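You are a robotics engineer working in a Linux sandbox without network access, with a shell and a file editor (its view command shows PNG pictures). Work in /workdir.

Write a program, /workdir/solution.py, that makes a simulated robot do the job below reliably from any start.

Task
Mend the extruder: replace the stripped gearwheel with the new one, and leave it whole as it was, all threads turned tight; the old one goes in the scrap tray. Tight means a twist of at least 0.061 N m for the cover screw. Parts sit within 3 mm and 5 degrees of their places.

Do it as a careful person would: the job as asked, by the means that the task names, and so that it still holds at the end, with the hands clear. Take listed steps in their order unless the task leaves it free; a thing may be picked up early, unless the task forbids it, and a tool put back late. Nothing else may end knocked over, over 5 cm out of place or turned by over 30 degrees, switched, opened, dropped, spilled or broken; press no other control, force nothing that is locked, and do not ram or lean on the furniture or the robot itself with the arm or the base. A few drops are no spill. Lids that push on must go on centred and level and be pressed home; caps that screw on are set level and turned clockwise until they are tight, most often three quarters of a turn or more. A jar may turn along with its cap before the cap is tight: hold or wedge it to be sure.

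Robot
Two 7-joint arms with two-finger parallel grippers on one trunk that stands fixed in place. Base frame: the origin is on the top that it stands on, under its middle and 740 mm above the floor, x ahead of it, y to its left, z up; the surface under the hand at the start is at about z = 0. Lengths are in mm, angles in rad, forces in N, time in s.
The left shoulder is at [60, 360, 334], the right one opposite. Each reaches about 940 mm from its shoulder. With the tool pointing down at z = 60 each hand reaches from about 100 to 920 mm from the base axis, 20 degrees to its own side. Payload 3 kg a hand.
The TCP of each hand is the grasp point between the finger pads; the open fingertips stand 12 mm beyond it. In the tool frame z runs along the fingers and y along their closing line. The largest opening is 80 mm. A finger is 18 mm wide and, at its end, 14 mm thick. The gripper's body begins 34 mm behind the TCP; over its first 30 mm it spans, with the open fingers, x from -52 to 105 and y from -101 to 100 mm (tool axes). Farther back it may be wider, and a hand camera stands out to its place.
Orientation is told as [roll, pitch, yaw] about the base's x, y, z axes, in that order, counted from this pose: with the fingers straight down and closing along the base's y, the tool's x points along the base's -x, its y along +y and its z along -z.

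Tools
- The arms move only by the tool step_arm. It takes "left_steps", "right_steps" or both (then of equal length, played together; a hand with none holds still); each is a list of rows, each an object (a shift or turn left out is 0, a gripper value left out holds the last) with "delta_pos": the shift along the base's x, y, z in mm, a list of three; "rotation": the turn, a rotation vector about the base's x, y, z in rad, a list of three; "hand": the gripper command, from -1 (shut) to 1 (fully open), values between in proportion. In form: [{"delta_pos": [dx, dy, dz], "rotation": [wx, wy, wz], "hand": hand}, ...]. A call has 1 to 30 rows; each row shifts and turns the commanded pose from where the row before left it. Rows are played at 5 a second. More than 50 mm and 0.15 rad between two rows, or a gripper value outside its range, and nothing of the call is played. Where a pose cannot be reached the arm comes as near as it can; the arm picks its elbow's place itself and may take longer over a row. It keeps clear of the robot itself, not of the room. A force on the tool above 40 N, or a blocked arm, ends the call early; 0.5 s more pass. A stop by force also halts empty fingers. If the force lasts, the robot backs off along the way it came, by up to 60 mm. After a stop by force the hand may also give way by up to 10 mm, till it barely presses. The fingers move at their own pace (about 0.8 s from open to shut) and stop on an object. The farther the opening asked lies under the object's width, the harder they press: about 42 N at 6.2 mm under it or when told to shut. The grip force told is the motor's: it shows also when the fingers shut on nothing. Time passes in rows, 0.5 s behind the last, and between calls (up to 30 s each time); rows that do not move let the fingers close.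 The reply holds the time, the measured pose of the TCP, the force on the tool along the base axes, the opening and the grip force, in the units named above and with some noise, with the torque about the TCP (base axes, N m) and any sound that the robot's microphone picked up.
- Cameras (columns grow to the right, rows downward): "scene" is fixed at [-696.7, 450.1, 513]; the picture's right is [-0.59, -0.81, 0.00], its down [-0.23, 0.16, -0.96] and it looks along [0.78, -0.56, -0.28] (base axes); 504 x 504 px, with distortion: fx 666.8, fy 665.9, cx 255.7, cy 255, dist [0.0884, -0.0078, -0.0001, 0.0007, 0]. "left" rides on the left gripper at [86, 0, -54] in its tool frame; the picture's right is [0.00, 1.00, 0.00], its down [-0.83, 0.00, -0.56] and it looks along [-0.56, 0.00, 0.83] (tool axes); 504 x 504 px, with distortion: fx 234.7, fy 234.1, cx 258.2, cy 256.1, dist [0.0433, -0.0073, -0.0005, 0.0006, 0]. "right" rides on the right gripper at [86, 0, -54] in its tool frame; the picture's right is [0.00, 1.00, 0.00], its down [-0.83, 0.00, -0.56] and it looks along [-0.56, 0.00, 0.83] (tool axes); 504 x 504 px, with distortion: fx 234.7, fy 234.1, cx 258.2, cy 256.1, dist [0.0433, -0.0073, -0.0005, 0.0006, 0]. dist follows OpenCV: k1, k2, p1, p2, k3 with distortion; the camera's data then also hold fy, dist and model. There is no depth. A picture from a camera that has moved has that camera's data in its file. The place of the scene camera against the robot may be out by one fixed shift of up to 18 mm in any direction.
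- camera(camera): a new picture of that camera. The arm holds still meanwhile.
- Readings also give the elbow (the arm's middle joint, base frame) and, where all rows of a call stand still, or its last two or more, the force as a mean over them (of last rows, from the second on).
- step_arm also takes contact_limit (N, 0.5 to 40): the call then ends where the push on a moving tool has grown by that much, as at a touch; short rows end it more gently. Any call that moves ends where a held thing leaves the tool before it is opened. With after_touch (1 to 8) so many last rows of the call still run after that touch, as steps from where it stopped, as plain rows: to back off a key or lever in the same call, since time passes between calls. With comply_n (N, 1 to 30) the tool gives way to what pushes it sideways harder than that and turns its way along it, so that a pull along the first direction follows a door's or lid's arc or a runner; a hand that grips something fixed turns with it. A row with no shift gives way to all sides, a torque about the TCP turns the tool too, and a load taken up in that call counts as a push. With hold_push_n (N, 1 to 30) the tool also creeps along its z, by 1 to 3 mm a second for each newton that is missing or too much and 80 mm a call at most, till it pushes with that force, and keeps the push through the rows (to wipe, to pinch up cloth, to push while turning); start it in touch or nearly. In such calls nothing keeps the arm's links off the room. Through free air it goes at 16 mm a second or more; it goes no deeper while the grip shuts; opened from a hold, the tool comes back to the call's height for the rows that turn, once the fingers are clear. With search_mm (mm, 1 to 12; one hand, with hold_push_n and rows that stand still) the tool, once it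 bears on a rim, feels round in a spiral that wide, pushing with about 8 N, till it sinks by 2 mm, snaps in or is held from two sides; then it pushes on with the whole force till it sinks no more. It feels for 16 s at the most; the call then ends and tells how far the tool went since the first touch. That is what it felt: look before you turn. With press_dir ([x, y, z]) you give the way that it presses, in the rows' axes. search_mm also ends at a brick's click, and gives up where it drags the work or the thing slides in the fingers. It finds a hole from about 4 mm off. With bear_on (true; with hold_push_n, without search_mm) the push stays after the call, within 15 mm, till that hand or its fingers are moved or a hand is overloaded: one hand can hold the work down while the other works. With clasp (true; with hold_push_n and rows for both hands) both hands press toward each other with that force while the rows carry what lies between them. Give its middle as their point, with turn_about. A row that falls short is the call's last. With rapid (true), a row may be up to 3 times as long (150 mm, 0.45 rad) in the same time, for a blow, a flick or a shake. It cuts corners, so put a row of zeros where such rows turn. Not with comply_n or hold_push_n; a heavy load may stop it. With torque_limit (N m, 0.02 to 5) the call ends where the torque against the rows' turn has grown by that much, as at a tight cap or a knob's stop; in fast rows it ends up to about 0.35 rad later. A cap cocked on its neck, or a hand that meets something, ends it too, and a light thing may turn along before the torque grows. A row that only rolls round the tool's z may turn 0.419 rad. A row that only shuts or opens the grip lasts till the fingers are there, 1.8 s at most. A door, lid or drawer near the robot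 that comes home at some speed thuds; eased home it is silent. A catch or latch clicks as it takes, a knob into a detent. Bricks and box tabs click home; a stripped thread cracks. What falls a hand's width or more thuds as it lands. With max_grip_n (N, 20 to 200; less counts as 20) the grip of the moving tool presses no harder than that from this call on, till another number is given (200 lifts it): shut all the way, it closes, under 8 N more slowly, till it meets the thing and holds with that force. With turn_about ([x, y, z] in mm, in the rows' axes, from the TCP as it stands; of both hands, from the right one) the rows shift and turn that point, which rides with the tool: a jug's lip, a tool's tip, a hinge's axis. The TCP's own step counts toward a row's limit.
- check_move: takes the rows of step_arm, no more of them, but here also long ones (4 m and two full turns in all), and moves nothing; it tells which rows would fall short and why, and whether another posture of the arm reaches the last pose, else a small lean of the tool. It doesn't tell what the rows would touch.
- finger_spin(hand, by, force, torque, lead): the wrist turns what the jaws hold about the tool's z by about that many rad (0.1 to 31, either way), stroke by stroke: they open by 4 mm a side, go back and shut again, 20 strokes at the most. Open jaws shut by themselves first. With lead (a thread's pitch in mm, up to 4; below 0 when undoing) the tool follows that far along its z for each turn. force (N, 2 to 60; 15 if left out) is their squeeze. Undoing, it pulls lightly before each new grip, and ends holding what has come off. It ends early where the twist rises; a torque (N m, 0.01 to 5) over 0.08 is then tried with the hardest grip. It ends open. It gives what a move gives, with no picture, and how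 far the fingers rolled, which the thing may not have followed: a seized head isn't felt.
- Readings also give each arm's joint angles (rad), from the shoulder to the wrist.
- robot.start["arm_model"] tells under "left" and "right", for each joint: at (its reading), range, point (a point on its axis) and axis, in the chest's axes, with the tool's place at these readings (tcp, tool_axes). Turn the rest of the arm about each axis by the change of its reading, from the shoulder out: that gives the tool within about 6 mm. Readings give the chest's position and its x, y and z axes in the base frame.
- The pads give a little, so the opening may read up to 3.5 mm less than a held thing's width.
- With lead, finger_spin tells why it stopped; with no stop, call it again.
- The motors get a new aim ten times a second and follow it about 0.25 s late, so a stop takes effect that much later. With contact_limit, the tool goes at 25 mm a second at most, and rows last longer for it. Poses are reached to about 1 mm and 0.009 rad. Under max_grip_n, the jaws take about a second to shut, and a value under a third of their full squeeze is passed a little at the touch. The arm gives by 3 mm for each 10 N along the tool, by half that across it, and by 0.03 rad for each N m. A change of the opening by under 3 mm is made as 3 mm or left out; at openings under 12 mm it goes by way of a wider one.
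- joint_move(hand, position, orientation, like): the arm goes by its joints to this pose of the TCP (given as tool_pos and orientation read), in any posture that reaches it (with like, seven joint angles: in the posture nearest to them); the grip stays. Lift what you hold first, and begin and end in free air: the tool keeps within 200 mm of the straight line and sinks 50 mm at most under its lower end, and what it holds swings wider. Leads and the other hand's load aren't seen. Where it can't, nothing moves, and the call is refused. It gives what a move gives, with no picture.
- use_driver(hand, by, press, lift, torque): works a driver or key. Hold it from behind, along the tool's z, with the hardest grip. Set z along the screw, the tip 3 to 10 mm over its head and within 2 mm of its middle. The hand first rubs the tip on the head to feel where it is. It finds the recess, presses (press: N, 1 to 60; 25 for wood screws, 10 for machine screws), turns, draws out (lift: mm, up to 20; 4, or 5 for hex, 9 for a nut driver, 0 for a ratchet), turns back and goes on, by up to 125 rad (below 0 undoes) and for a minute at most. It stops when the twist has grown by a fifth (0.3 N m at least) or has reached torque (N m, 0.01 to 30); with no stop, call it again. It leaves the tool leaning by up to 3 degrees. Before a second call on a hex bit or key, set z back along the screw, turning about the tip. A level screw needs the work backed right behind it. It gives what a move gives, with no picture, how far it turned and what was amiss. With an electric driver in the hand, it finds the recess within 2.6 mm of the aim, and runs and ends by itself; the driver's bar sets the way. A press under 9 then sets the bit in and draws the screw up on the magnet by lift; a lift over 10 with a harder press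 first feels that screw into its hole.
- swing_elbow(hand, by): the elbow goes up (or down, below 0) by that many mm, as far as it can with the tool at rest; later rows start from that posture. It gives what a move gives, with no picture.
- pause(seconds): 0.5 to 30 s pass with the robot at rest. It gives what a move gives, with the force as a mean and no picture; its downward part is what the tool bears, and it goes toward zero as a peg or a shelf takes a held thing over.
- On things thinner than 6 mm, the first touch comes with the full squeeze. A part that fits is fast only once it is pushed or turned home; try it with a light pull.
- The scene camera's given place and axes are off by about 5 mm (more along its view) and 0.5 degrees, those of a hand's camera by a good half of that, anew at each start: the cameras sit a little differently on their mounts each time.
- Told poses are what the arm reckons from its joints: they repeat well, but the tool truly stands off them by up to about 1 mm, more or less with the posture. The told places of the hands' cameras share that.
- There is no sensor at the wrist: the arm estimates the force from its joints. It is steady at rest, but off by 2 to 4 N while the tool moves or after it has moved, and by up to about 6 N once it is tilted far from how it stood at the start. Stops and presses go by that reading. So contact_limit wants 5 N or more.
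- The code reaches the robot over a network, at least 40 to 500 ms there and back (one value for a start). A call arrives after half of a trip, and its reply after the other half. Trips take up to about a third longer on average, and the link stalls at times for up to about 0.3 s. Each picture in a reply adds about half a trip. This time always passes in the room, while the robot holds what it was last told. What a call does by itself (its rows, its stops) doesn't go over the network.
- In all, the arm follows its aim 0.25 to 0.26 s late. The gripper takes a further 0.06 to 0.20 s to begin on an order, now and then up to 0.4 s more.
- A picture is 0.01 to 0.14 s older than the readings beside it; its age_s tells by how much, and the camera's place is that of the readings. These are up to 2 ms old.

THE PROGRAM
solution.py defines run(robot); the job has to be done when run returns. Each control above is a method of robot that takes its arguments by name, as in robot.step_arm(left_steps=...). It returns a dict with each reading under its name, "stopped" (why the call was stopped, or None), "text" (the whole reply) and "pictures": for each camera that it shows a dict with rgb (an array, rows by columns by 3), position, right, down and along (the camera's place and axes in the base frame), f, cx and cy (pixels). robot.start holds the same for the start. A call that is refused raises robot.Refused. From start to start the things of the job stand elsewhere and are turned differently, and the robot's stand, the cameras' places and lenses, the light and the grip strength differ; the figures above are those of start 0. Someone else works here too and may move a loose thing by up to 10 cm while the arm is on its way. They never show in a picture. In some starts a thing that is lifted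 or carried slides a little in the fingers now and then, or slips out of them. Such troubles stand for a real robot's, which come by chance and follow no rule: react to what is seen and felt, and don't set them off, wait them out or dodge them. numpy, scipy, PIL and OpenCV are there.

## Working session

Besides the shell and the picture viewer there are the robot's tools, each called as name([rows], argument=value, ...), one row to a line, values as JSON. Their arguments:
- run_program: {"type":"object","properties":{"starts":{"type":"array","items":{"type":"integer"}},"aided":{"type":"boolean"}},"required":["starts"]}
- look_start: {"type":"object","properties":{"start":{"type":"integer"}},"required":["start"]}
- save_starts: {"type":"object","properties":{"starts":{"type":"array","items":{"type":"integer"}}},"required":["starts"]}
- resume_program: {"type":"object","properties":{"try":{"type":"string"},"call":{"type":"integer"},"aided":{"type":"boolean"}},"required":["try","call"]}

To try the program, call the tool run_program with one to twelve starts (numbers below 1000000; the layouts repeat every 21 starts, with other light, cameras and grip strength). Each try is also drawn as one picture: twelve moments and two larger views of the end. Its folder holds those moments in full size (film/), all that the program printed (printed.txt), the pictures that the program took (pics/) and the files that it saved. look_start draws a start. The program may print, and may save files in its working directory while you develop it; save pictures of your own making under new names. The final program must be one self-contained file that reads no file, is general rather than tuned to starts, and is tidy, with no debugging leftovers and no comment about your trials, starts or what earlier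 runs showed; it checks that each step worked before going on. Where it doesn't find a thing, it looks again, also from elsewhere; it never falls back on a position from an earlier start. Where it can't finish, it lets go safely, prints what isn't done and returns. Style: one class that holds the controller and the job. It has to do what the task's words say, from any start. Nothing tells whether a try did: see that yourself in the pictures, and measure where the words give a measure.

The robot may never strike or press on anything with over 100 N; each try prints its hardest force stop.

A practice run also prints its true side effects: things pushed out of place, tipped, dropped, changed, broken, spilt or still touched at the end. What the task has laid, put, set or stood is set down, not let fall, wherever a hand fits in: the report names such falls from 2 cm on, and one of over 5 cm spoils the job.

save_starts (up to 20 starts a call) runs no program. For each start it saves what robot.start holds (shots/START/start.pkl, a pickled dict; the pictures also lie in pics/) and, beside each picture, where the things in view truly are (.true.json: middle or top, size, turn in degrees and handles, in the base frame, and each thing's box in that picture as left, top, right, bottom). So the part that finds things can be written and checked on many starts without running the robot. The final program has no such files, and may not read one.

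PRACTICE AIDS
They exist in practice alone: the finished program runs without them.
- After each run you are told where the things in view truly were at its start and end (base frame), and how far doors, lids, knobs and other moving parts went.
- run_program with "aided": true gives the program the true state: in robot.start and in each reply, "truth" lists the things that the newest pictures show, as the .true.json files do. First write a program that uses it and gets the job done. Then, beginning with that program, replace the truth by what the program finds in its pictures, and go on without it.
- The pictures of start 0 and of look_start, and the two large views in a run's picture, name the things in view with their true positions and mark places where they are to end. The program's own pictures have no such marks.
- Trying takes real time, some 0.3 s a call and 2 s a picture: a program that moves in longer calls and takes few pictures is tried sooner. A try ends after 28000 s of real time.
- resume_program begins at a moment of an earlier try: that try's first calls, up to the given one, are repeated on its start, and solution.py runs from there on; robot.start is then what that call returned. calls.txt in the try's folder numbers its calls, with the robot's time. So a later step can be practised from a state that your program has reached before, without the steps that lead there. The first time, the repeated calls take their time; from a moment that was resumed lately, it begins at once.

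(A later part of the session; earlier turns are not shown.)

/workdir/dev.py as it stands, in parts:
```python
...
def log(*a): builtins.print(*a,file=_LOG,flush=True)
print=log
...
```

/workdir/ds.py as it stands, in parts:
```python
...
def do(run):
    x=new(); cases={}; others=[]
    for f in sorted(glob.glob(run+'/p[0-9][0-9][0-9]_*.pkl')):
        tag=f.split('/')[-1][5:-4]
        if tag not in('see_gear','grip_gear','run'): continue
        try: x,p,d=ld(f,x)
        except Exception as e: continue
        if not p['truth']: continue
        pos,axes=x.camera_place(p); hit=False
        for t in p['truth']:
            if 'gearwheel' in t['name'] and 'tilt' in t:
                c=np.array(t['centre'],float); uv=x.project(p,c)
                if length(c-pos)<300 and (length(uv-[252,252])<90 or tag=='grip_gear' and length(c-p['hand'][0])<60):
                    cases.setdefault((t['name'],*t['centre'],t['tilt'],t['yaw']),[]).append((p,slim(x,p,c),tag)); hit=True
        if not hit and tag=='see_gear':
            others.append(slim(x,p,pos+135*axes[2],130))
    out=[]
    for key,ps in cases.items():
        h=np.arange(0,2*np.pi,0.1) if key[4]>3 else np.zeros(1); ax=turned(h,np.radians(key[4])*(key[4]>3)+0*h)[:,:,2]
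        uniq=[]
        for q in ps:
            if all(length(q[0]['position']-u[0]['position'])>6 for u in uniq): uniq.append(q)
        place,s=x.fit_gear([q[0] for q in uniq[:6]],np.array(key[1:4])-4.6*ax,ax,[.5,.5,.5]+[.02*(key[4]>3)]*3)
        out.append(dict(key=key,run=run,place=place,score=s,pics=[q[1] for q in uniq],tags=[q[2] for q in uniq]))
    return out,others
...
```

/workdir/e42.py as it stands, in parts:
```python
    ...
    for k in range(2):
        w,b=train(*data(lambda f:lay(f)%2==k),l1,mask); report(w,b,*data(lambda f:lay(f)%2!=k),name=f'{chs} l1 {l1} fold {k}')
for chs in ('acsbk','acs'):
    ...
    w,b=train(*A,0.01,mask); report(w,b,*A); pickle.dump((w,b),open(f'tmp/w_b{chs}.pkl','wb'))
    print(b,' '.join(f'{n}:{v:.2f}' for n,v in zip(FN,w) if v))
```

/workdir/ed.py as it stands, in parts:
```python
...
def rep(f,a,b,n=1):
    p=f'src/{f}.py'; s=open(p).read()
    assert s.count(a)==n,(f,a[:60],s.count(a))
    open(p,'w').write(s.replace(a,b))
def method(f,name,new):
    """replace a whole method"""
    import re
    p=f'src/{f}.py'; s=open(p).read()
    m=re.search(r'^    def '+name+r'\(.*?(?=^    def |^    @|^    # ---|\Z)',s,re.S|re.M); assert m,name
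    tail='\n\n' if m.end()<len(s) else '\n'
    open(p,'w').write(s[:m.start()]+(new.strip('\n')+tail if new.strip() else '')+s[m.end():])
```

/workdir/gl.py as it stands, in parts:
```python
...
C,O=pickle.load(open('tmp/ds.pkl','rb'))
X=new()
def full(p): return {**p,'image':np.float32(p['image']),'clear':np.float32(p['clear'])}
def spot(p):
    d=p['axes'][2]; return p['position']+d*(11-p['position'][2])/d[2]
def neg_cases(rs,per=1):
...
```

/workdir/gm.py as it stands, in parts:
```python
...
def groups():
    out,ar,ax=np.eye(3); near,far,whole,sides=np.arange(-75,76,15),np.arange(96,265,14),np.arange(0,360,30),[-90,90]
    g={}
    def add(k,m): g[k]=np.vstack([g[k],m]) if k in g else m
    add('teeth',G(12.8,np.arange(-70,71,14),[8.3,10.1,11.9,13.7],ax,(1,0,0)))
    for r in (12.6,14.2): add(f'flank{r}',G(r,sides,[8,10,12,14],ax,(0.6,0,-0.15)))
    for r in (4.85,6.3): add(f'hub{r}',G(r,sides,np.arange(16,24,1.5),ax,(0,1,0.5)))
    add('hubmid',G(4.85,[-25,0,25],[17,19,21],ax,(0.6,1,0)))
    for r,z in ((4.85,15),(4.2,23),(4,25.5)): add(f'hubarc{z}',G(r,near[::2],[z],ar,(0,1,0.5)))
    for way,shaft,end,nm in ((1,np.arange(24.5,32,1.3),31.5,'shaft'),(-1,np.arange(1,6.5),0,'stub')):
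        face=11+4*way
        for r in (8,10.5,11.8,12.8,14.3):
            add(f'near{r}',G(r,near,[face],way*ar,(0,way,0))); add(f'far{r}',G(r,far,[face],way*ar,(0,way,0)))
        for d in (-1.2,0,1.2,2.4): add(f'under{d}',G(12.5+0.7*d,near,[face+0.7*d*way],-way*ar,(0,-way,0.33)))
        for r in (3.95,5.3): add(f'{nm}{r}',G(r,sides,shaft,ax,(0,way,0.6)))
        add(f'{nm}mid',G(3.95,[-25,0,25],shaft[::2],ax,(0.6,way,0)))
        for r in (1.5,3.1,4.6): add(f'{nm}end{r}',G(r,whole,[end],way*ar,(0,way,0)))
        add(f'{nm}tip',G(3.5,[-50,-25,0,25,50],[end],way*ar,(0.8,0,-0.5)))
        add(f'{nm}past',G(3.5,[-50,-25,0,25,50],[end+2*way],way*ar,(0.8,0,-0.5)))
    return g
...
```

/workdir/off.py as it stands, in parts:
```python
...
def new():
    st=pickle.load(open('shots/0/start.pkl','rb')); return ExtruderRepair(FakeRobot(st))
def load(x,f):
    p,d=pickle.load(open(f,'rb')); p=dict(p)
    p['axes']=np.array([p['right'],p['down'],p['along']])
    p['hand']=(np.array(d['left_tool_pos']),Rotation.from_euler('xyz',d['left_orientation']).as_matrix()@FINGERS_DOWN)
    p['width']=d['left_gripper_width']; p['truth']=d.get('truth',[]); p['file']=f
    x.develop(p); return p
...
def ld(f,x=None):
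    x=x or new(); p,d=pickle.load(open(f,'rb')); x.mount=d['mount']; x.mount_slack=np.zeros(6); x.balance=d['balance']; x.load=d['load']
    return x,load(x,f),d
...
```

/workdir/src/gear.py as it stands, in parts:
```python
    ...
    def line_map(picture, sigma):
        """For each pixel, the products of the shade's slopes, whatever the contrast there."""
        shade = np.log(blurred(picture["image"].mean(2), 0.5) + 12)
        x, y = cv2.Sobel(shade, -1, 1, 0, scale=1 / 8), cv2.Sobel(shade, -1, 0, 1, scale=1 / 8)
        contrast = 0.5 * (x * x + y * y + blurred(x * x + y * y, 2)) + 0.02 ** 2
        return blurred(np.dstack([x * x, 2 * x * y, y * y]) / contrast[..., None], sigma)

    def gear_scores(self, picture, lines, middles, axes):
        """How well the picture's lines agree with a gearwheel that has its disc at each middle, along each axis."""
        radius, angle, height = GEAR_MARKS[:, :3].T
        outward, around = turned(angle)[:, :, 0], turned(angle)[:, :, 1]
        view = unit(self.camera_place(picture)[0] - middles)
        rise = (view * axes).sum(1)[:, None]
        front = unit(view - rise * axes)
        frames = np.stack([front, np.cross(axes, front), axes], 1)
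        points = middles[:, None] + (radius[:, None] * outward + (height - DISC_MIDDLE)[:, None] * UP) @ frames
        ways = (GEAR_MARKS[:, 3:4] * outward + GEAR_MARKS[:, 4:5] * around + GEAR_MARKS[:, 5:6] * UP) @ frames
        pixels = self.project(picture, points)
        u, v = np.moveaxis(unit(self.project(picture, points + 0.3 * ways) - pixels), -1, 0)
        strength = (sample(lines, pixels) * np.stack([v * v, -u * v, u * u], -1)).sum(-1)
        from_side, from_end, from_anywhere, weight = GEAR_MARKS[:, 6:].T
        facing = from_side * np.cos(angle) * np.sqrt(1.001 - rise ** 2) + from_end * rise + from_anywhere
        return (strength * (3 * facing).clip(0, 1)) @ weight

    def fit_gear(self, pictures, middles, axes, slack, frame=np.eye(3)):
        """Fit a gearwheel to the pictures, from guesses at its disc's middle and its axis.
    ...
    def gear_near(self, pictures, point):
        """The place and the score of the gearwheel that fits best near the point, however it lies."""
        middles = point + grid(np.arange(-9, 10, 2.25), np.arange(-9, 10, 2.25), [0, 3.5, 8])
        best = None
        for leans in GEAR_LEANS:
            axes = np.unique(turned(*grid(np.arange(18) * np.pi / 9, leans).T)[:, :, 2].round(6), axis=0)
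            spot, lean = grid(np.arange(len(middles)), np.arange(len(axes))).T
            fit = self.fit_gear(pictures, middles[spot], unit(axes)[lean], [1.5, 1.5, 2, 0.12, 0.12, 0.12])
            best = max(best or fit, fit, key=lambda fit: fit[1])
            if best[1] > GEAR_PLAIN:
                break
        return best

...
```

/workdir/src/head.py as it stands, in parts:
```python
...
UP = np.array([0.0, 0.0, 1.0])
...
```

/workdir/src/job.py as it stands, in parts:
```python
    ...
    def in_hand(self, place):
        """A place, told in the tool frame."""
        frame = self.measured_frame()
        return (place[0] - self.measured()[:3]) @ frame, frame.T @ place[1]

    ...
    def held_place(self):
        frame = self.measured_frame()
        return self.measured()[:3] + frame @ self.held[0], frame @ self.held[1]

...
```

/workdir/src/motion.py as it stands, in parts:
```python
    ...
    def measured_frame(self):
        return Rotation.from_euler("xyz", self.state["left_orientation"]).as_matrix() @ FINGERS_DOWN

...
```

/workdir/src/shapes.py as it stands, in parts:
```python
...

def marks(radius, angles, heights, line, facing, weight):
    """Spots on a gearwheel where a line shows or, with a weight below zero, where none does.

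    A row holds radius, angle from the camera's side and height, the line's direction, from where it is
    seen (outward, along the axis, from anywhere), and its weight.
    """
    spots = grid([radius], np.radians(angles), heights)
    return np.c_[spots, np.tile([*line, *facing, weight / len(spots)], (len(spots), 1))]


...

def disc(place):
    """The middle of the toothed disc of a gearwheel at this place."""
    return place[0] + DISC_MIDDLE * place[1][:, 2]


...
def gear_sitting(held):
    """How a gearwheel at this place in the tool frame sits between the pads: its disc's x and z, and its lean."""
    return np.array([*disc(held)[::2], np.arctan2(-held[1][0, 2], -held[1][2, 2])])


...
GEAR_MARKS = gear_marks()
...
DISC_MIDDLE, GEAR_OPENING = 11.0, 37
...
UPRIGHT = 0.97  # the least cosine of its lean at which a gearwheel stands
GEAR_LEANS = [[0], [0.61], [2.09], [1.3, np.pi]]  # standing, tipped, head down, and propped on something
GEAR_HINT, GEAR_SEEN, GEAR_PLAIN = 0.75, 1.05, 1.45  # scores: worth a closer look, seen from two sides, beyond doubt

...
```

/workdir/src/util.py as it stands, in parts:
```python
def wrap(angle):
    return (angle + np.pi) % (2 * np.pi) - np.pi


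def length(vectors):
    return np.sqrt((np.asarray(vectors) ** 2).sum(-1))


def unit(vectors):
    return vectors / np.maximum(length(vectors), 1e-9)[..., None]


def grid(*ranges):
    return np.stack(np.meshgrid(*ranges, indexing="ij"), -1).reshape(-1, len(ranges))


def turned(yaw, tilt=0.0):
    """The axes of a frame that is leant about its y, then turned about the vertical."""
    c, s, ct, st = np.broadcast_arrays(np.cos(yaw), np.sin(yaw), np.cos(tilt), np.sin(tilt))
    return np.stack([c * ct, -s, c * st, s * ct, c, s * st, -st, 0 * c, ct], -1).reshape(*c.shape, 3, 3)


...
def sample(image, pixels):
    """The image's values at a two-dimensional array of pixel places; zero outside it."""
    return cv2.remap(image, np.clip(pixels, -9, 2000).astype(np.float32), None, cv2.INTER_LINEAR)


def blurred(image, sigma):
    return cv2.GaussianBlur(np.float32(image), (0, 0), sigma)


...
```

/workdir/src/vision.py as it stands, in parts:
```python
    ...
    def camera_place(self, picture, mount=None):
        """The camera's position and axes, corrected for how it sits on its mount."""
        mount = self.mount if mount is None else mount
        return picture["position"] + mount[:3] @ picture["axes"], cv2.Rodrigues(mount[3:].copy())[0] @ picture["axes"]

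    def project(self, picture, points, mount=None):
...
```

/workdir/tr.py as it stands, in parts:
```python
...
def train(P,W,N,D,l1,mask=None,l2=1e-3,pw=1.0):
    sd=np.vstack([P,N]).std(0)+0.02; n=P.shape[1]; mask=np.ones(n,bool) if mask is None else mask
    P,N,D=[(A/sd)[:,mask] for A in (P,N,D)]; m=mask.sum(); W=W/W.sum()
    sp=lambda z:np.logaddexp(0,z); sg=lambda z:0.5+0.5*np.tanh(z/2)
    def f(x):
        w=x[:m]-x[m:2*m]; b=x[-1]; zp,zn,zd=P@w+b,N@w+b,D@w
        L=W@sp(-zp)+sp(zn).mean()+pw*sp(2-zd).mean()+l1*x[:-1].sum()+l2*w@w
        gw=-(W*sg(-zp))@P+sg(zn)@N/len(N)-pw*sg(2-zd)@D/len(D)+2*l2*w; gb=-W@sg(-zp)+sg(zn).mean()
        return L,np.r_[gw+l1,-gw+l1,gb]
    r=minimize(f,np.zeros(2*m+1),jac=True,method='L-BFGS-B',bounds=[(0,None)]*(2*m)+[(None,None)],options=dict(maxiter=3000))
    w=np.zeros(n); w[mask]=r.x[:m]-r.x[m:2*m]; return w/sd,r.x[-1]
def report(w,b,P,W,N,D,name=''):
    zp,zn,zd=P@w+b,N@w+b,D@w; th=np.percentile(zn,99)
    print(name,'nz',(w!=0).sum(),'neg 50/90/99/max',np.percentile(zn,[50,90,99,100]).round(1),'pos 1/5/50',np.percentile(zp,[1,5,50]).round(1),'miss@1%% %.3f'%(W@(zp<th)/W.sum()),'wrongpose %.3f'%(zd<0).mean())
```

```bash
cd /workdir && export OMP_NUM_THREADS=1 OPENBLAS_NUM_THREADS=1 && cat > gm2.py <<'EOF'
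exec(open('gl.py').read())
from scipy.optimize import minimize
import glob
NEAR,FAR,ROUND,SIDES,FRONT=np.arange(-75,76,15),np.arange(96,265,14),np.arange(0,360,30),[-90,90],[-25,0,25]
# group: (radius, angles, heights, axial?, facing(level, rise, any))
def groups():
    g={}
    g['teeth']=(12.8,np.arange(-56,57,14),[8.5,11,13.5],1,(1,0,0))
    for r in (12.6,13.6,14.6): g[f'flank{r}']=(r,SIDES,[8,10,12,14],1,(0.6,0,-0.15))
    for r in (4.85,6.3): g[f'hub{r}']=(r,SIDES,np.arange(16,24,1.5),1,(0,1,0.5))
    g['hubmid']=(4.85,FRONT,[17,19,21],1,(0.6,1,0))
    for r,z in ((4.85,15),(4.2,23),(4,25.5)): g[f'hubarc{z}']=(r,NEAR[::2],[z],0,(0,1,0.5))
    for way,shaft,end,nm in ((1,np.arange(24.5,32,1.3),31.5,'shaft'),(-1,np.arange(1,6.5),0,'stub')):
        face=11+4*way
        for r in (8,10.5,11.8,12.8,14.3):
            g.setdefault(f'near{r}',[]).append((r,NEAR,[face],0,(0,way,0))); g.setdefault(f'far{r}',[]).append((r,FAR,[face],0,(0,way,0)))
        for d in (-1.2,0,1.2,2.4): g.setdefault(f'under{d}',[]).append((12.5+0.7*d,NEAR,[face+0.7*d*way],0,(0,-way,0.33)))
        for r in (3.95,5.3): g[f'{nm}{r}']=(r,SIDES,shaft,1,(0,way,0.6))
        g[f'{nm}mid']=(3.95,FRONT,shaft[::2],1,(0.6,way,0))
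        for r in (1.5,3.1,4.6): g.setdefault(f'end{r}',[]).append((r,ROUND,[end],0,(0,way,0)))
        g.setdefault('tip',[]).append((3.5,NEAR[1:-1:2],[end],0,(0.8,0,-0.5)))
        g.setdefault('past',[]).append((3.5,NEAR[1:-1:2],[end+2*way],0,(0.8,0,-0.5)))
    def rows(radius,angles,heights,axial,facing):
        sp=grid([radius],np.radians(angles),heights); return np.c_[sp,np.tile([axial,*facing,1/len(sp)],(len(sp),1))]
    return {k:np.vstack([rows(*a) for a in (v if isinstance(v,list) else [v])]) for k,v in g.items()}
GR=groups(); NAMES=list(GR); M=np.vstack(list(GR.values())); GI=np.concatenate([np.full(len(m),i) for i,m in enumerate(GR.values())])
FN=[f'{n}.{c}' for n in NAMES for c in 'ac']
def base_maps(p,floor=0.015):
    shade=np.log(blurred(p['image'].mean(2),0.5)+12)
    x,y=cv2.Sobel(shade,-1,1,0,scale=1/8),cv2.Sobel(shade,-1,0,1,scale=1/8)
    return np.dstack([x*x,2*x*y,y*y])/(0.5*(x*x+y*y+blurred(x*x+y*y,2))+floor**2)[...,None]
def maps(p,sigma):
    if 'bm' not in p: p['bm']=base_maps(p)
    return blurred(p['bm'],sigma)
def values(p,lines,middles,axes,M):
    radius,angle,height,axial=M[:,:4].T
    outward,around=turned(angle)[:,:,0],turned(angle)[:,:,1]
    view=unit(p['position']-middles); rise=(view*axes).sum(1)[:,None]; front=unit(view-rise*axes)
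    frames=np.stack([front,np.cross(axes,front),axes],1)
    # camera frame, plain pinhole about the middle's pixel
    loc=np.float32(frames@p['axes'].T); mid=np.float32((middles-p['position'])@p['axes'].T)
    P=mid[:,None]+np.float32(radius[:,None]*outward+(height-DISC_MIDDLE)[:,None]*UP)@loc; Wy=np.float32(np.where(axial[:,None]>0,UP,around))@loc
    x,y=P[...,0]/P[...,2],P[...,1]/P[...,2]; r2=x*x+y*y; k=np.float32(p['dist']); gain=1+r2*(k[0]+r2*k[1])
    pixels=np.stack([np.float32(p['cx'])+np.float32(p['f'])*(x*gain+2*k[2]*x*y+k[3]*(r2+2*x*x)),np.float32(p['cy'])+np.float32(p['fy'])*(y*gain+2*k[3]*x*y+k[2]*(r2+2*y*y))],-1)
    u,v=Wy[...,0]-x*Wy[...,2],Wy[...,1]-y*Wy[...,2]
    S=sample(lines,pixels); xx,xy,yy=S[...,0],S[...,1],S[...,2]
    level=np.sqrt(1.001-rise**2); vis=(3*(np.float32(M[:,4])*np.float32(level)+np.float32(M[:,5])*np.float32(rise)+np.float32(M[:,6]))).clip(0,1)*np.float32(M[:,7])
    a=(xx*v*v-xy*u*v+yy*u*u)/(u*u+v*v+1e-9)
    return vis,(a,xx+yy-a)
def feats(p,place):
    vis,vals=values(p,maps(p,0.5),disc(place)[None],place[1][:,2][None],M)
    return np.array([np.bincount(GI,(vis*v)[0],len(NAMES)) for v in vals]).T.ravel()
def install(w,b):
    W=w.reshape(-1,2)[GI]; keep=np.abs(W).sum(1)>0; Mk,Wk=M[keep],np.float32(W[keep])
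    def gs(p,lines,middles,axes):
        vis,vals=values(p,lines,middles,axes,Mk)
        return (sum((vis*v)@Wk[:,i] for i,v in enumerate(vals))+b)/8
    X.gear_scores=gs; X.line_map=maps; return keep.sum()
def all_fits(ps,point,leans=([0],[0.61],[2.09],[1.3,np.pi/2,np.pi]),step=3.0,R=12):
    middles=point+grid(np.arange(-R,R+1,step),np.arange(-R,R+1,step),[0,5]); out=[]
    for ls in leans:
        axes=np.unique(turned(*grid(np.arange(12)*np.pi/6,ls).T)[:,:,2].round(6),axis=0)
        s,l=grid(np.arange(len(middles)),np.arange(len(axes))).T
        pl,sc=X.fit_gear(ps,middles[s],unit(axes)[l],[1.5,1.5,2,.12,.12,.12]); out.append((pl,8*sc))
    return out
def err(a,b): return length(disc(a)-disc(b)),np.degrees(np.arccos(np.clip(a[1][:,2]@b[1][:,2],-1,1)))
PICS={p['file']+str(i):p for i,c in enumerate(C) for p in c['pics']}
good=[i for i,c in enumerate(C) if c['score']>(0.7 if c['key'][4]<=3 else 0) and len(c['pics'])>1]
def lay(f): return int(f.split('/')[1].split('start')[1])
def train(P,W,N,D,l1,mask=None,l2=1e-3,pw=1.0):
    sd=np.vstack([P,N]).std(0)+0.02; n=P.shape[1]; mask=np.ones(n,bool) if mask is None else mask
    P,N,D=[(A/sd)[:,mask] for A in (P,N,D)]; m=mask.sum(); W=W/W.sum()
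    sp=lambda z:np.logaddexp(0,z); sg=lambda z:0.5+0.5*np.tanh(z/2)
    def f(x):
        w=x[:m]-x[m:2*m]; b=x[-1]; zp,zn,zd=P@w+b,N@w+b,D@w
        L=W@sp(-zp)+sp(zn).mean()+pw*sp(2-zd).mean()+l1*x[:-1].sum()+l2*w@w
        gw=-(W*sg(-zp))@P+sg(zn)@N/len(N)-pw*sg(2-zd)@D/len(D)+2*l2*w; gb=-W@sg(-zp)+sg(zn).mean()
        return L,np.r_[gw+l1,-gw+l1,gb]
    r=minimize(f,np.zeros(2*m+1),jac=True,method='L-BFGS-B',bounds=[(0,None)]*(2*m)+[(None,None)],options=dict(maxiter=3000))
    w=np.zeros(n); w[mask]=r.x[:m]-r.x[m:2*m]; return w/sd,r.x[-1]
def report(w,b,P,W,N,D,name=''):
    zp,zn,zd=P@w+b,N@w+b,D@w; th=np.percentile(zn,99)
    print(name,'groups',(np.abs(w).reshape(-1,2).sum(1)!=0).sum(),'neg 50/90/99/max',np.percentile(zn,[50,90,99,100]).round(1),'pos 1/5/50',np.percentile(zp,[1,5,50]).round(1),'miss@1%% %.3f'%(W@(zp<th)/W.sum()),'wrongpose %.3f'%(zd<0).mean())
def posfeat(i): return np.array([feats(full(p),C[i]['place']) for p in C[i]['pics']])
def load_data(keep=lambda f:True):
    global PF
    if not os.path.exists('tmp/posf2.pkl'):
        with mp.Pool(2) as pool: pickle.dump(pool.map(posfeat,range(len(C)),8),open('tmp/posf2.pkl','wb'))
    PF=pickle.load(open('tmp/posf2.pkl','rb')); RN,RP=[],[]
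    for f in sorted(glob.glob('tmp/m2_*.pkl')):
        a,b=pickle.load(open(f,'rb')); RN+=a; RP+=b
    P=[];W=[]
    for i in good:
        c=C[i]
        if not keep(c['pics'][0]['file']): continue
        F=PF[i]; n=len(F); prs=[(a,b) for a in range(n) for b in range(a+1,n)][:10]
        for a,b in prs: P.append((F[a]+F[b])/2); W.append((3 if c['key'][4]>15 else 1)/len(prs))
    N=[r['F'].mean(0) for rr in RN for r in rr if keep(r['files'][0])]
    D=[r['Ft'].mean(0)-r['F'].mean(0) for rr in RP for r in rr if keep(r['files'][0]) and (r['err'][0]>3 or r['err'][1]>20)]
    return np.array(P),np.array(W),np.array(N),np.array(D)
EOF
cat > conv.py <<'EOF'
exec(open('gm2.py').read())
for tag,seed,nn in (('old',0,None),('a',1,120)):
    RN,RP=pickle.load(open(f'tmp/mine_{tag}_{seed}.pkl','rb'))
    allp={}
    for c in C:
        for p in c['pics']: allp.setdefault(p['file'],[]).append(p)
    for p in O: allp.setdefault(p['file'],[]).append(p)
    def pic(f,pl): return full(min(allp[f],key=lambda p:length(X.project(p,disc(pl))-np.array(p['image'].shape[:2])/2)))
    for rr in RN:
        for r in rr: r['F']=np.array([feats(pic(f,r['place']),r['place']) for f in r['files']])
    for rr in RP:
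        c=C[rr[0]['case']]; ps=[full(c['pics'][j]) for j in rr[0]['k']]; Ft=np.array([feats(p,c['place']) for p in ps])
        for r in rr: r['F']=np.array([feats(p,r['place']) for p in ps]); r['Ft']=Ft
    pickle.dump((RN,RP),open(f'tmp/m2_{tag}_{seed}.pkl','wb'))
EOF
cat > mine2.py <<'EOF'
exec(open('gm2.py').read())
tag,seed,nn,npos=sys.argv[1],int(sys.argv[2]),int(sys.argv[3]),int(sys.argv[4])
print(install(*pickle.load(open(f'tmp/w2_{tag}.pkl','rb'))))
rs=np.random.default_rng(seed); N=neg_cases(rs); No=[n for n in N if n[2]=='O']; Nn=[n for n in N if n[2]!='O']
N=No+[Nn[i] for i in rs.permutation(len(Nn))[:nn]]
top=[i for i in good if C[i]['key'][4]>15]; up=[i for i in good if C[i]['key'][4]<=15]
Pz=top+[up[i] for i in rs.permutation(len(up))[:npos]]
def neg(i):
    n=N[i]; ps=[full(p) for p in n[0]]; same=length(ps[0]['position']-ps[1]['position'])<30
    if same: ps=ps[:1]
    return [dict(kind=n[2],same=same,files=[p['file'] for p in ps],place=pl,score=s,F=np.array([feats(p,pl) for p in ps]),i=i) for pl,s in all_fits(ps,n[1]) if n[2]=='O' or length(disc(pl)-n[3])>16]
def pos(i):
    c=C[i]; r=np.random.default_rng(i+seed); k=r.permutation(len(c['pics']))[:2]; ps=[full(c['pics'][j]) for j in k]
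    tr,ts=X.fit_gear(ps,disc(c['place']),c['place'][1][:,2],[.4,.4,.4,.02,.02,.02]); Ft=np.array([feats(p,tr) for p in ps])
    return [dict(kind='pos',files=[p['file'] for p in ps],case=i,k=k,place=pl,score=s,true=8*ts,err=err(pl,c['place']),F=np.array([feats(p,pl) for p in ps]),Ft=Ft) for pl,s in all_fits(ps,disc(c['place'])+np.r_[r.normal(0,5,2),-1])]
with mp.Pool(2) as pool: RN=pool.map(neg,range(len(N)),4); RP=pool.map(pos,Pz,4)
pickle.dump((RN,RP),open(f'tmp/m2_{tag}_{seed}.pkl','wb')); print(len(No),len(N),len(Pz))
for same in (0,1):
    zn=np.array([max(r['score'] for r in rr) for rr in RN if rr and rr[0]['same']==same]); print('neg same',same,np.percentile(zn,[50,90,95,99,100]).round(2),len(zn))
ts=np.array([rr[0]['true'] for rr in RP]); top=np.array([C[rr[0]['case']]['key'][4]>15 for rr in RP]); print('true toppled',np.percentile(ts[top],[0,5,20,50]).round(2),'upright',np.percentile(ts[~top],[0,5,20,50]).round(2))
B=[max(rr,key=lambda r:r['score']) for rr in RP]; E=np.array([r['err'] for r in B])
print('wrong best',[(r['files'][0][5:25],round(r['score'],1),round(r['true'],1),np.round(r['err'],1).tolist()) for r in B if r['err'][0]>3 or r['err'][1]>20])
print('err up',np.percentile(E[~top],[50,90],axis=0).round(2).tolist(),'top',np.percentile(E[top],[50,90],axis=0).round(2).tolist())
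EOF
cat > tr2.py <<'EOF'
exec(open('gm2.py').read())
A=load_data(); print([len(a) for a in A])
for l1 in (0.02,0.008):
    for k in range(2):
        w,b=train(*load_data(lambda f:lay(f)%2==k),l1); report(w,b,*load_data(lambda f:lay(f)%2!=k),name=f'l1 {l1} fold {k}')
w,b=train(*A,float(sys.argv[2])); report(w,b,*A); pickle.dump((w,b),open(f'tmp/w2_{sys.argv[1]}.pkl','wb'))
print(b,' '.join(f'{n}:{v:.2f}' for n,v in zip(FN,w) if v))
EOF
time python3 conv.py && python3 tr2.py c 0.008 && time python3 mine2.py c 2 150 30
```

```text
[987, 987, 1264, 408]
l1 0.02 fold 0 groups 19 neg 50/90/99/max [-4.9 -3.  -1.1  0.9] pos 1/5/50 [1.  2.  5.4] miss@1% 0.000 wrongpose 0.010
l1 0.02 fold 1 groups 17 neg 50/90/99/max [-4.9 -2.8 -0.6  0.7] pos 1/5/50 [-0.8  1.4  5.3] miss@1% 0.008 wrongpose 0.000
l1 0.008 fold 0 groups 21 neg 50/90/99/max [-5.9 -3.9 -1.6  0.2] pos 1/5/50 [1.4 2.8 6.6] miss@1% 0.000 wrongpose 0.005
l1 0.008 fold 1 groups 20 neg 50/90/99/max [-6.1 -3.6 -1.1  1.1] pos 1/5/50 [-0.9  1.9  6.5] miss@1% 0.008 wrongpose 0.000
 groups 23 neg 50/90/99/max [-5.9 -3.8 -1.3  0.2] pos 1/5/50 [0.8 2.8 6.8] miss@1% 0.000 wrongpose 0.000
-10.198946608747585 teeth.a:0.08 flank13.6.a:5.34 hub4.85.a:2.58 hub6.3.a:-3.92 hubarc15.a:1.38 hubarc23.a:0.27 hubarc23.c:-0.88 near10.5.a:-3.48 near10.5.c:-4.90 far10.5.a:-4.30 near11.8.a:2.83 far11.8.a:2.76 near12.8.a:1.28 near12.8.c:2.24 far12.8.a:3.99 near14.3.a:0.09 under0.a:0.43 under1.2.a:0.54 shaft3.95.a:3.06 shaftmid.a:1.60 end1.5.c:-10.64 end3.1.a:6.03 end4.6.a:0.85 past.c:-2.74 stub3.95.a:0.08 stubmid.a:4.89
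405
64 214 74
neg same 0 [-1.5   0.23  1.41  2.35  2.98] 175
neg same 1 [-0.5   1.21  1.64  2.33  2.62] 39
true toppled [0.35 2.33 4.4  6.07] upright [5.71 6.23 7.23 8.48]
wrong best [('031_start8/p019_see_', np.float64(-0.7), np.float64(4.1), [4.9, 60.5]), ('033_start52/p043_see', np.float64(0.5), np.float64(0.3), [1.3, 36.4]), ('049_start113/p032_ru', np.float64(-1.2), np.float64(4.8), [8.0, 112.7]), ('050_start109/p037_ru', np.float64(2.4), np.float64(3.6), [3.0, 20.6])]
err up [[0.51, 1.31], [0.88, 2.55]] top [[0.63, 1.42], [1.41, 6.54]]
real	0m9.131s
user	0m7.442s
sys	0m1.664s

real	2m26.646s
user	4m7.432s
sys	0m37.938s
```

```bash
cd /workdir && export OMP_NUM_THREADS=1 OPENBLAS_NUM_THREADS=1 && python3 tr2.py d 0.006 | tail -2 && python3 mine2.py d 3 200 40 && python3 tr2.py e 0.006 && python3 mine2.py e 4 200 40
```

```text
 groups 24 neg 50/90/99/max [-6.4 -3.8 -1.4  1.2] pos 1/5/50 [0.6 2.8 6.9] miss@1% 0.000 wrongpose 0.000
-14.208829316564756 teeth.a:3.12 flank13.6.a:4.34 hub4.85.a:1.93 hub6.3.a:-2.83 hub6.3.c:-0.52 hubarc15.a:1.60 hubarc23.c:-2.81 near10.5.a:-2.98 near10.5.c:-7.91 far10.5.a:-4.05 near11.8.a:3.03 far11.8.a:3.64 near12.8.a:0.81 near12.8.c:2.87 far12.8.a:4.92 far12.8.c:3.22 near14.3.a:0.03 under0.a:2.88 under1.2.a:1.55 shaft3.95.a:3.87 shaft3.95.c:-0.01 shaft5.3.a:-0.22 shaftmid.a:2.32 end1.5.a:-1.17 end1.5.c:-7.05 end3.1.a:5.50 past.c:-2.32 stub3.95.a:2.33 stub5.3.a:-2.62 stubmid.a:2.87
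405
64 264 84
neg same 0 [-3.72 -1.9  -1.44 -0.36  1.23] 221
neg same 1 [-1.67  0.49  1.31  2.09  2.36] 42
true toppled [1.83 3.31 5.53 7.24] upright [4.17 4.67 6.72 8.57]
wrong best [('050_start120/p055_ru', np.float64(8.0), np.float64(6.4), [4.2, 2.3])]
err up [[0.39, 1.04], [0.66, 2.04]] top [[0.62, 1.36], [1.15, 2.85]]
[987, 987, 3110, 875]
l1 0.02 fold 0 groups 21 neg 50/90/99/max [-4.8 -2.7 -0.8  1.1] pos 1/5/50 [0.3 1.6 5.1] miss@1% 0.002 wrongpose 0.005
l1 0.02 fold 1 groups 17 neg 50/90/99/max [-5.  -2.7 -0.4  1.6] pos 1/5/50 [-1.8  0.7  5.5] miss@1% 0.036 wrongpose 0.008
l1 0.008 fold 0 groups 25 neg 50/90/99/max [-5.9 -3.2 -0.9  0.8] pos 1/5/50 [0.4 1.9 6.1] miss@1% 0.002 wrongpose 0.005
l1 0.008 fold 1 groups 22 neg 50/90/99/max [-6.1 -3.3 -0.7  2.5] pos 1/5/50 [-2.   1.   6.8] miss@1% 0.028 wrongpose 0.008
 groups 26 neg 50/90/99/max [-6.3 -3.5 -1.5  1.5] pos 1/5/50 [0.4 2.7 6.9] miss@1% 0.001 wrongpose 0.001
-15.017052308666392 teeth.a:1.11 flank12.6.a:-0.71 flank13.6.a:4.60 flank14.6.a:0.97 hub4.85.a:2.75 hub6.3.a:-2.53 hubarc15.a:1.57 hubarc23.c:-2.53 near10.5.a:-3.57 near10.5.c:-8.28 far10.5.a:-3.57 far10.5.c:-0.56 near11.8.a:4.16 far11.8.a:4.44 near12.8.c:3.99 far12.8.a:4.88 far12.8.c:2.53 under0.a:2.59 under1.2.a:1.36 shaft3.95.a:4.18 shaft3.95.c:-0.74 shaft5.3.a:-0.41 shaftmid.a:2.07 end1.5.a:-1.37 end1.5.c:-7.56 end3.1.a:5.78 end4.6.a:0.28 past.c:-1.60 stub3.95.a:2.22 stub5.3.a:-1.80 stubmid.a:3.52
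423
64 264 84
neg same 0 [-4.05 -2.23 -1.65 -0.4   0.69] 221
neg same 1 [-2.47 -0.89 -0.46  1.07  1.43] 42
true toppled [3.41 4.02 5.39 6.48] upright [5.33 6.06 7.32 8.91]
wrong best [('050_start114/p040_ru', np.float64(6.9), np.float64(6.4), [6.5, 5.4])]
err up [[0.44, 1.32], [0.69, 2.64]] top [[0.65, 1.29], [1.22, 2.64]]
```

```bash
cd /workdir && export OMP_NUM_THREADS=1 OPENBLAS_NUM_THREADS=1 && cat > e43.py <<'EOF'
exec(open('gm2.py').read())
A=load_data()
keep='teeth.a flank13.6.a hub4.85.a hub6.3.a hubarc15.a hubarc23.c near10.5.a near10.5.c far10.5.a near11.8.a far11.8.a near12.8.c far12.8.a far12.8.c under0.a under1.2.a shaft3.95.a shaftmid.a end1.5.a end1.5.c end3.1.a stub3.95.a stub5.3.a stubmid.a'.split()
for extra in ([],['past.c']):
  mask=np.isin(FN,keep+extra)
  w,b=train(*A,0.004,mask); report(w,b,*A); print(b,' '.join(f'{n}:{v:.2f}' for n,v in zip(FN,w) if v))
  if not extra: pickle.dump((w,b),open(f'tmp/w2_f.pkl','wb')); W=w,b
w,b=W
S={}
for i in good:
    for F,t in zip(pickle.load(open('tmp/posf2.pkl','rb'))[i] if 0 else PF[i],C[i]['tags']): S.setdefault((t,C[i]['key'][4]>15,C[i]['key'][0][:5],C[i]['key'][3]>45),[]).append(F@w+b)
for k,v in sorted(S.items()): print(k,len(v),np.percentile(v,[0,2,10,50]).round(1))
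EOF
python3 e43.py; ls runs/*/p*_sight_held_gear.pkl | wc -l
```

```text
 groups 21 neg 50/90/99/max [-6.6 -3.6 -1.3  1.1] pos 1/5/50 [0.3 3.  7.6] miss@1% 0.002 wrongpose 0.003
-17.584600693358816 teeth.a:1.33 flank13.6.a:4.72 hub4.85.a:3.44 hub6.3.a:-3.74 hubarc15.a:1.55 hubarc23.c:-2.62 near10.5.a:-3.92 near10.5.c:-9.62 far10.5.a:-3.40 near11.8.a:4.78 far11.8.a:4.37 near12.8.c:5.36 far12.8.a:5.87 far12.8.c:3.61 under0.a:3.13 under1.2.a:1.73 shaft3.95.a:3.96 shaftmid.a:2.54 end1.5.a:-1.77 end1.5.c:-8.09 end3.1.a:6.38 stub3.95.a:3.11 stub5.3.a:-3.05 stubmid.a:3.98
 groups 22 neg 50/90/99/max [-6.7 -3.7 -1.4  1.4] pos 1/5/50 [0.3 3.  7.5] miss@1% 0.001 wrongpose 0.003
-17.167008047683332 teeth.a:1.26 flank13.6.a:5.05 hub4.85.a:3.19 hub6.3.a:-3.52 hubarc15.a:1.93 hubarc23.c:-2.85 near10.5.a:-3.70 near10.5.c:-9.12 far10.5.a:-2.99 near11.8.a:4.51 far11.8.a:4.22 near12.8.c:5.36 far12.8.a:5.56 far12.8.c:3.29 under0.a:2.92 under1.2.a:1.84 shaft3.95.a:4.05 shaftmid.a:2.58 end1.5.a:-1.69 end1.5.c:-8.01 end3.1.a:6.07 past.c:-2.67 stub3.95.a:3.17 stub5.3.a:-2.68 stubmid.a:4.25
('grip_gear', False, 'gearw', False) 86 [2.8 3.7 5.5 9.5]
('grip_gear', False, 'gearw', True) 7 [3.2 3.3 3.8 6.9]
('grip_gear', False, 'strip', True) 55 [1.7 3.1 4.1 6.1]
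('grip_gear', True, 'gearw', False) 35 [-4.5 -3.9 -0.1  5.9]
('grip_gear', True, 'gearw', True) 3 [5.1 5.2 5.8 8.8]
('run', False, 'gearw', False) 46 [0.4 4.2 6.4 9.8]
('run', False, 'gearw', True) 14 [2.  2.3 3.5 9.3]
('run', True, 'gearw', False) 126 [-0.4 -0.3  1.3  5.6]
('run', True, 'gearw', True) 11 [4.8 4.8 5.  8.3]
('see_gear', False, 'gearw', False) 132 [-1.3  0.2  5.1  9.1]
('see_gear', False, 'gearw', True) 116 [-2.6  1.6  4.3  7.3]
('see_gear', False, 'strip', False) 134 [1.2 3.4 6.7 9.8]
('see_gear', False, 'strip', True) 119 [-3.9  1.5  3.4  6.4]
('see_gear', True, 'gearw', False) 70 [-7.7 -1.4  0.6  5. ]
334
```

```bash
cd /workdir && export OMP_NUM_THREADS=1 OPENBLAS_NUM_THREADS=1 && cp -r src old/src_050 && cat ed.py && python3 - <<'EOF'
from ed import *
s=open('src/shapes.py').read()
a=s.index('def marks('); b=s.index('def disc(')
s=s[:a]+'''def marks(radius, angles, heights, axial, facing, along, across=0.0):
    """Spots on a gearwheel where a line shows or, with a weight below zero, where none does.

    A row holds radius, angle from the camera's side and height; whether the line runs with the axis or round it;
    from where it is seen (from the side, from the long end, from anywhere); and the weights along and across it.
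    """
    spots = grid([radius], np.radians(angles), heights)
    return np.c_[spots, np.tile([axial, *facing, along / len(spots), across / len(spots)], (len(spots), 1))]


def gear_marks():
    near, far, whole = np.arange(-75, 76, 15), np.arange(96, 265, 14), np.arange(0, 360, 30)
    front, sides, hub, on_top = [-25, 0, 25], [-90, 90], np.arange(16, 24, 1.5), (0, 1, 0.5)
    rows = [marks(12.8, np.arange(-56, 57, 14), [8.5, 11, 13.5], True, (1, 0, 0), 0.13),
            marks(13.6, sides, [8, 10, 12, 14], True, (0.6, 0, -0.15), 0.47),
            marks(4.85, sides, hub, True, on_top, 0.34), marks(6.3, sides, hub, True, on_top, -0.37),
            marks(4.85, near[::2], [15], False, on_top, 0.16), marks(4.2, near[::2], [23], False, on_top, 0, -0.26),
            marks(5.3, sides, np.arange(1, 7), True, (0, -1, 0.6), -0.3)]
    for way, shaft, end in ((1, np.arange(24.5, 32, 1.3), 31.5), (-1, np.arange(1, 7), 0)):
        face, facing = [11 + 4 * way], (0, way, 0)
        rows += [marks(10.5, near, face, False, facing, -0.39, -0.96), marks(10.5, far, face, False, facing, -0.34),
                 marks(11.8, near, face, False, facing, 0.48), marks(11.8, far, face, False, facing, 0.44),
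                 marks(12.8, near, face, False, facing, 0, 0.54), marks(12.8, far, face, False, facing, 0.59, 0.36),
                 marks(12.8, near, [11 - 4.3 * way], False, (0, way, 0.33), 0.47),
                 marks(3.95, sides, shaft, True, (0, way, 0.6), 0.36 + 0.04 * way),
                 marks(3.95, front, shaft[::2], True, (0.6, way, 0), 0.32 - 0.07 * way),
                 marks(1.5, whole, [end], False, facing, -0.18, -0.81), marks(3.1, whole, [end], False, facing, 0.64)]
    return np.vstack(rows)


'''+s[b:]
open('src/shapes.py','w').write(s)
rep('shapes','[1.3, np.pi]]  # standing, tipped, head down, and propped on something','[1.3, np.pi / 2, np.pi]]  # standing, tipped, head down, and on its rim or propped')
rep('shapes','0.75, 1.05, 1.45','1.55, 1.9, 2.2')
rep('gear','0.02 ** 2\n','0.015 ** 2\n')
method('gear','gear_scores','''    def gear_scores(self, picture, lines, middles, axes):
        """How well the picture's lines agree with a gearwheel that has its disc at each middle, along each axis."""
        radius, angle, height, axial, from_side, from_end, from_anywhere, along, across = GEAR_MARKS.T
        outward, around = turned(angle)[:, :, 0], turned(angle)[:, :, 1]
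        view = unit(self.camera_place(picture)[0] - middles)
        rise = (view * axes).sum(1)[:, None]
        front = unit(view - rise * axes)
        frames = np.stack([front, np.cross(axes, front), axes], 1)
        points = middles[:, None] + (radius[:, None] * outward + (height - DISC_MIDDLE)[:, None] * UP) @ frames
        ways = np.where(axial[:, None], UP, around) @ frames
        pixels = self.project(picture, points)
        u, v = np.moveaxis(unit(self.project(picture, points + 0.3 * ways) - pixels), -1, 0)
        xx, xy, yy = np.moveaxis(sample(lines, pixels), -1, 0)
        strength = xx * v * v - xy * u * v + yy * u * u
        facing = from_side * np.sqrt(1.001 - rise ** 2) + from_end * rise + from_anywhere
        return ((strength * along + (xx + yy - strength) * across) * (3 * facing).clip(0, 1)).sum(1)
''')
rep('gear','grid(np.arange(-9, 10, 2.25), np.arange(-9, 10, 2.25), [0, 3.5, 8])','grid(np.arange(-15, 16, 3), np.arange(-15, 16, 3), [0, 5])')
rep('gear','np.arange(18) * np.pi / 9','np.arange(12) * np.pi / 6')
EOF
cat > e44.py <<'EOF'
exec(open('gl.py').read())
def err(a,b): return length(disc(a)-disc(b)),np.degrees(np.arccos(np.clip(a[1][:,2]@b[1][:,2],-1,1)))
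good=[i for i,c in enumerate(C) if c['score']>(0.7 if c['key'][4]<=3 else 0) and len(c['pics'])>1]
rs=np.random.default_rng(5); N=neg_cases(rs); No=[n for n in N if n[2]=='O']; Nn=[n for n in N if n[2]!='O']
N=[No[i] for i in rs.permutation(len(No))[:40]]
top=[i for i in good if C[i]['key'][4]>15]; up=[i for i in good if C[i]['key'][4]<=15]
Pz=top+[up[i] for i in rs.permutation(len(up))[:30]]
def neg(i):
    n=N[i]; ps=[full(p) for p in n[0]]; return X.gear_near(ps,n[1])[1],length(ps[0]['position']-ps[1]['position'])<30
def pos(i):
    c=C[i]; r=np.random.default_rng(i); ps=[full(p) for p in c['pics'][:2]]; t=time.process_time()
    pl,s=X.gear_near(ps,disc(c['place'])+np.r_[r.normal(0,7,2),-1]); return s,*err(pl,c['place']),time.process_time()-t,c['key'][4]
with mp.Pool(2) as pool: RN=np.array(pool.map(neg,range(len(N)),2)); RP=np.array(pool.map(pos,Pz,2))
print(len(GEAR_MARKS),'neg',np.sort(RN[RN[:,1]==0,0])[::-1][:8],np.sort(RN[RN[:,1]==1,0])[::-1][:8]); t=RP[:,4]>15
print('top',np.sort(RP[t,0])); print('up',np.sort(RP[~t,0])); print('cpu',RP[t,3].mean(),RP[~t,3].mean())
for i,r in zip(Pz,RP):
    if r[1]>2.5 or r[2]>12: print(i,C[i]['pics'][0]['file'],r)
EOF
time python3 e44.py
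```

```text
import sys
def rep(f,a,b,n=1):
    p=f'src/{f}.py'; s=open(p).read()
    assert s.count(a)==n,(f,a[:60],s.count(a))
    open(p,'w').write(s.replace(a,b))
def method(f,name,new):
    """replace a whole method"""
    import re
    p=f'src/{f}.py'; s=open(p).read()
    m=re.search(r'^    def '+name+r'\(.*?(?=^    def |^    @|^    # ---|\Z)',s,re.S|re.M); assert m,name
    tail='\n\n' if m.end()<len(s) else '\n'
    open(p,'w').write(s[:m.start()]+(new.strip('\n')+tail if new.strip() else '')+s[m.end():])
339 neg [1.74 1.68 1.58 1.56 1.56 1.53 1.49 1.48] [1.73 1.7  1.65 1.64 1.64 1.61 1.6  1.57]
top [1.82 2.15 2.22 2.23 2.23 2.24 2.29 2.35 2.36 2.39 2.41 2.41 2.45 2.47 2.48 2.51 2.51 2.51 2.51 2.53 2.54 2.56 2.61 2.62 2.62 2.65 2.66 2.67 2.69 2.7  2.7  2.72 2.72
 2.73 2.73 2.77 2.8  2.83 2.85 2.86 2.93 2.94 2.99 2.99]
up [2.45 2.47 2.54 2.55 2.55 2.62 2.65 2.65 2.69 2.71 2.71 2.73 2.77 2.79 2.79 2.81 2.83 2.85 2.86 2.89 2.89 2.9  2.91 2.98 3.02 3.05 3.12 3.14 3.17 3.19]
cpu 2.1775388917045464 0.5531603353999989
real	2m28.881s
user	4m20.616s
sys	0m30.108s
```

```bash
cd /workdir && export OMP_NUM_THREADS=1 OPENBLAS_NUM_THREADS=1 && cat > e45.py <<'EOF'
import sys
src=open('off.py').read()
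if sys.argv[1]=='old': src=src.replace("'src/","'old/src_050/")
exec(src)
import multiprocessing as mp
def do(run):
    x=new(); out=[]
    for f in sorted(glob.glob(run+'/p[0-9][0-9][0-9]_*.pkl')):
        tag=f.split('/')[-1][5:-4]
        if tag=='grip_gear': first=True
        if tag!='sight_held_gear': continue
        x,p,d=ld(f,x); x.state=d; x.aim=np.r_[d['left_tool_pos'],d['yaw'],d['left_orientation'][1]]; x.held=d['held']
        if d['left_gripper_width']<15: continue
        held,frame=x.held_place(),x.measured_frame()
        place,score=x.fit_gear([p],disc(held),held[1][:,2],[2.5,0.4,2.5,0,0.15,0],frame)
        T=[t for t in p['truth'] if 'gearwheel' in t['name'] and length(np.array(t['centre'])-held[0])<30]
        e=(place[0]+15.6*place[1][:,2]-T[0]['centre'])@frame if T else np.full(3,np.nan)
        out.append((f,first,score,gear_sitting(x.in_hand(place)),gear_sitting(x.held),e,held[1][2,2])); first=False
    return out
runs=[r for r in sorted(glob.glob('runs/*')) if glob.glob(r+'/p*_sight_held_gear.pkl')]
with mp.Pool(2) as pool: R=pool.map(do,runs,1)
pickle.dump(R,open(f'tmp/held_{sys.argv[1]}.pkl','wb'))
R=[r for rr in R for r in rr]; up=np.array([r[6]>0.9 for r in R]); s=np.array([r[2] for r in R])
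print('score up',np.percentile(s[up],[0,2,5,10,50]),'other',np.percentile(s[~up],[0,10,50]),len(R),up.sum())
D=[];E=[]
for r in R:
    if r[1]: f=r
    elif r[6]>0.9: D.append(r[3]-f[3])
    if r[6]>0.9 and r[1]: E.append(r[3]-r[4])
for n,A in (('later-first',np.array(D)),('first-meant',np.array(E))):
    a=A[:,:2]@[0.57,0.82]; b=A[:,:2]@[0.82,-0.57]
    print(n,len(A),'med',np.median(a).round(2),np.median(b).round(2),np.median(A[:,2]).round(3),'|across|',np.percentile(abs(a),[50,75,90,97]),'|depth|',np.percentile(abs(b),[50,75,90,97]),'lean',np.percentile(abs(wrap(A[:,2])),[50,75,90,97]).round(3).tolist())
e=np.array([r[5] for r in R if r[6]>0.9]); print('vs truth',np.nanmedian(e,0),np.nanpercentile(abs(e-np.nanmedian(e,0)),[50,90,98],axis=0).tolist())
EOF
python3 e45.py old; python3 e45.py new
```

```text
score up [0.9  1.03 1.13 1.37 1.9 ] other [0.36 0.61 1.32] 334 279
later-first 133 med 0.03 -1.06 0.009 |across| [0.25 0.5  1.04 1.62] |depth| [1.18 2.18 3.5  5.84] lean [0.015, 0.033, 0.077, 0.136]
first-meant 146 med -0.33 -1.1 -0.021 |across| [0.38 0.57 0.82 1.03] |depth| [1.24 1.95 2.47 3.18] lean [0.022, 0.029, 0.038, 0.067]
vs truth [-1.43 -0.07  0.55] [[0.8614866788953199, 0.32554579444868625, 0.4594153744857], [2.13595131251172, 0.7813401899360668, 1.361173649845487], [3.214207268765001, 1.2004347104728246, 2.2741075149179393]]
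score up [1.22 1.61 2.07 2.22 2.55] other [0.92 1.21 2.16] 334 279
later-first 133 med 0.08 -0.5 0.01 |across| [0.28 0.5  0.71 1.6 ] |depth| [0.73 1.36 2.33 3.7 ] lean [0.017, 0.032, 0.054, 0.123]
first-meant 146 med -0.33 -0.98 -0.001 |across| [0.39 0.61 0.74 1.06] |depth| [1.01 1.49 1.91 2.53] lean [0.01, 0.02, 0.03, 0.05]
vs truth [-1.24 -0.05  0.33] [[0.5515801821643866, 0.3172882616390676, 0.3182967831683171], [1.5852014257333307, 0.7833670812431611, 1.0034522080391741], [2.445019455382091, 1.1407978777684973, 1.7363234932544755]]
```

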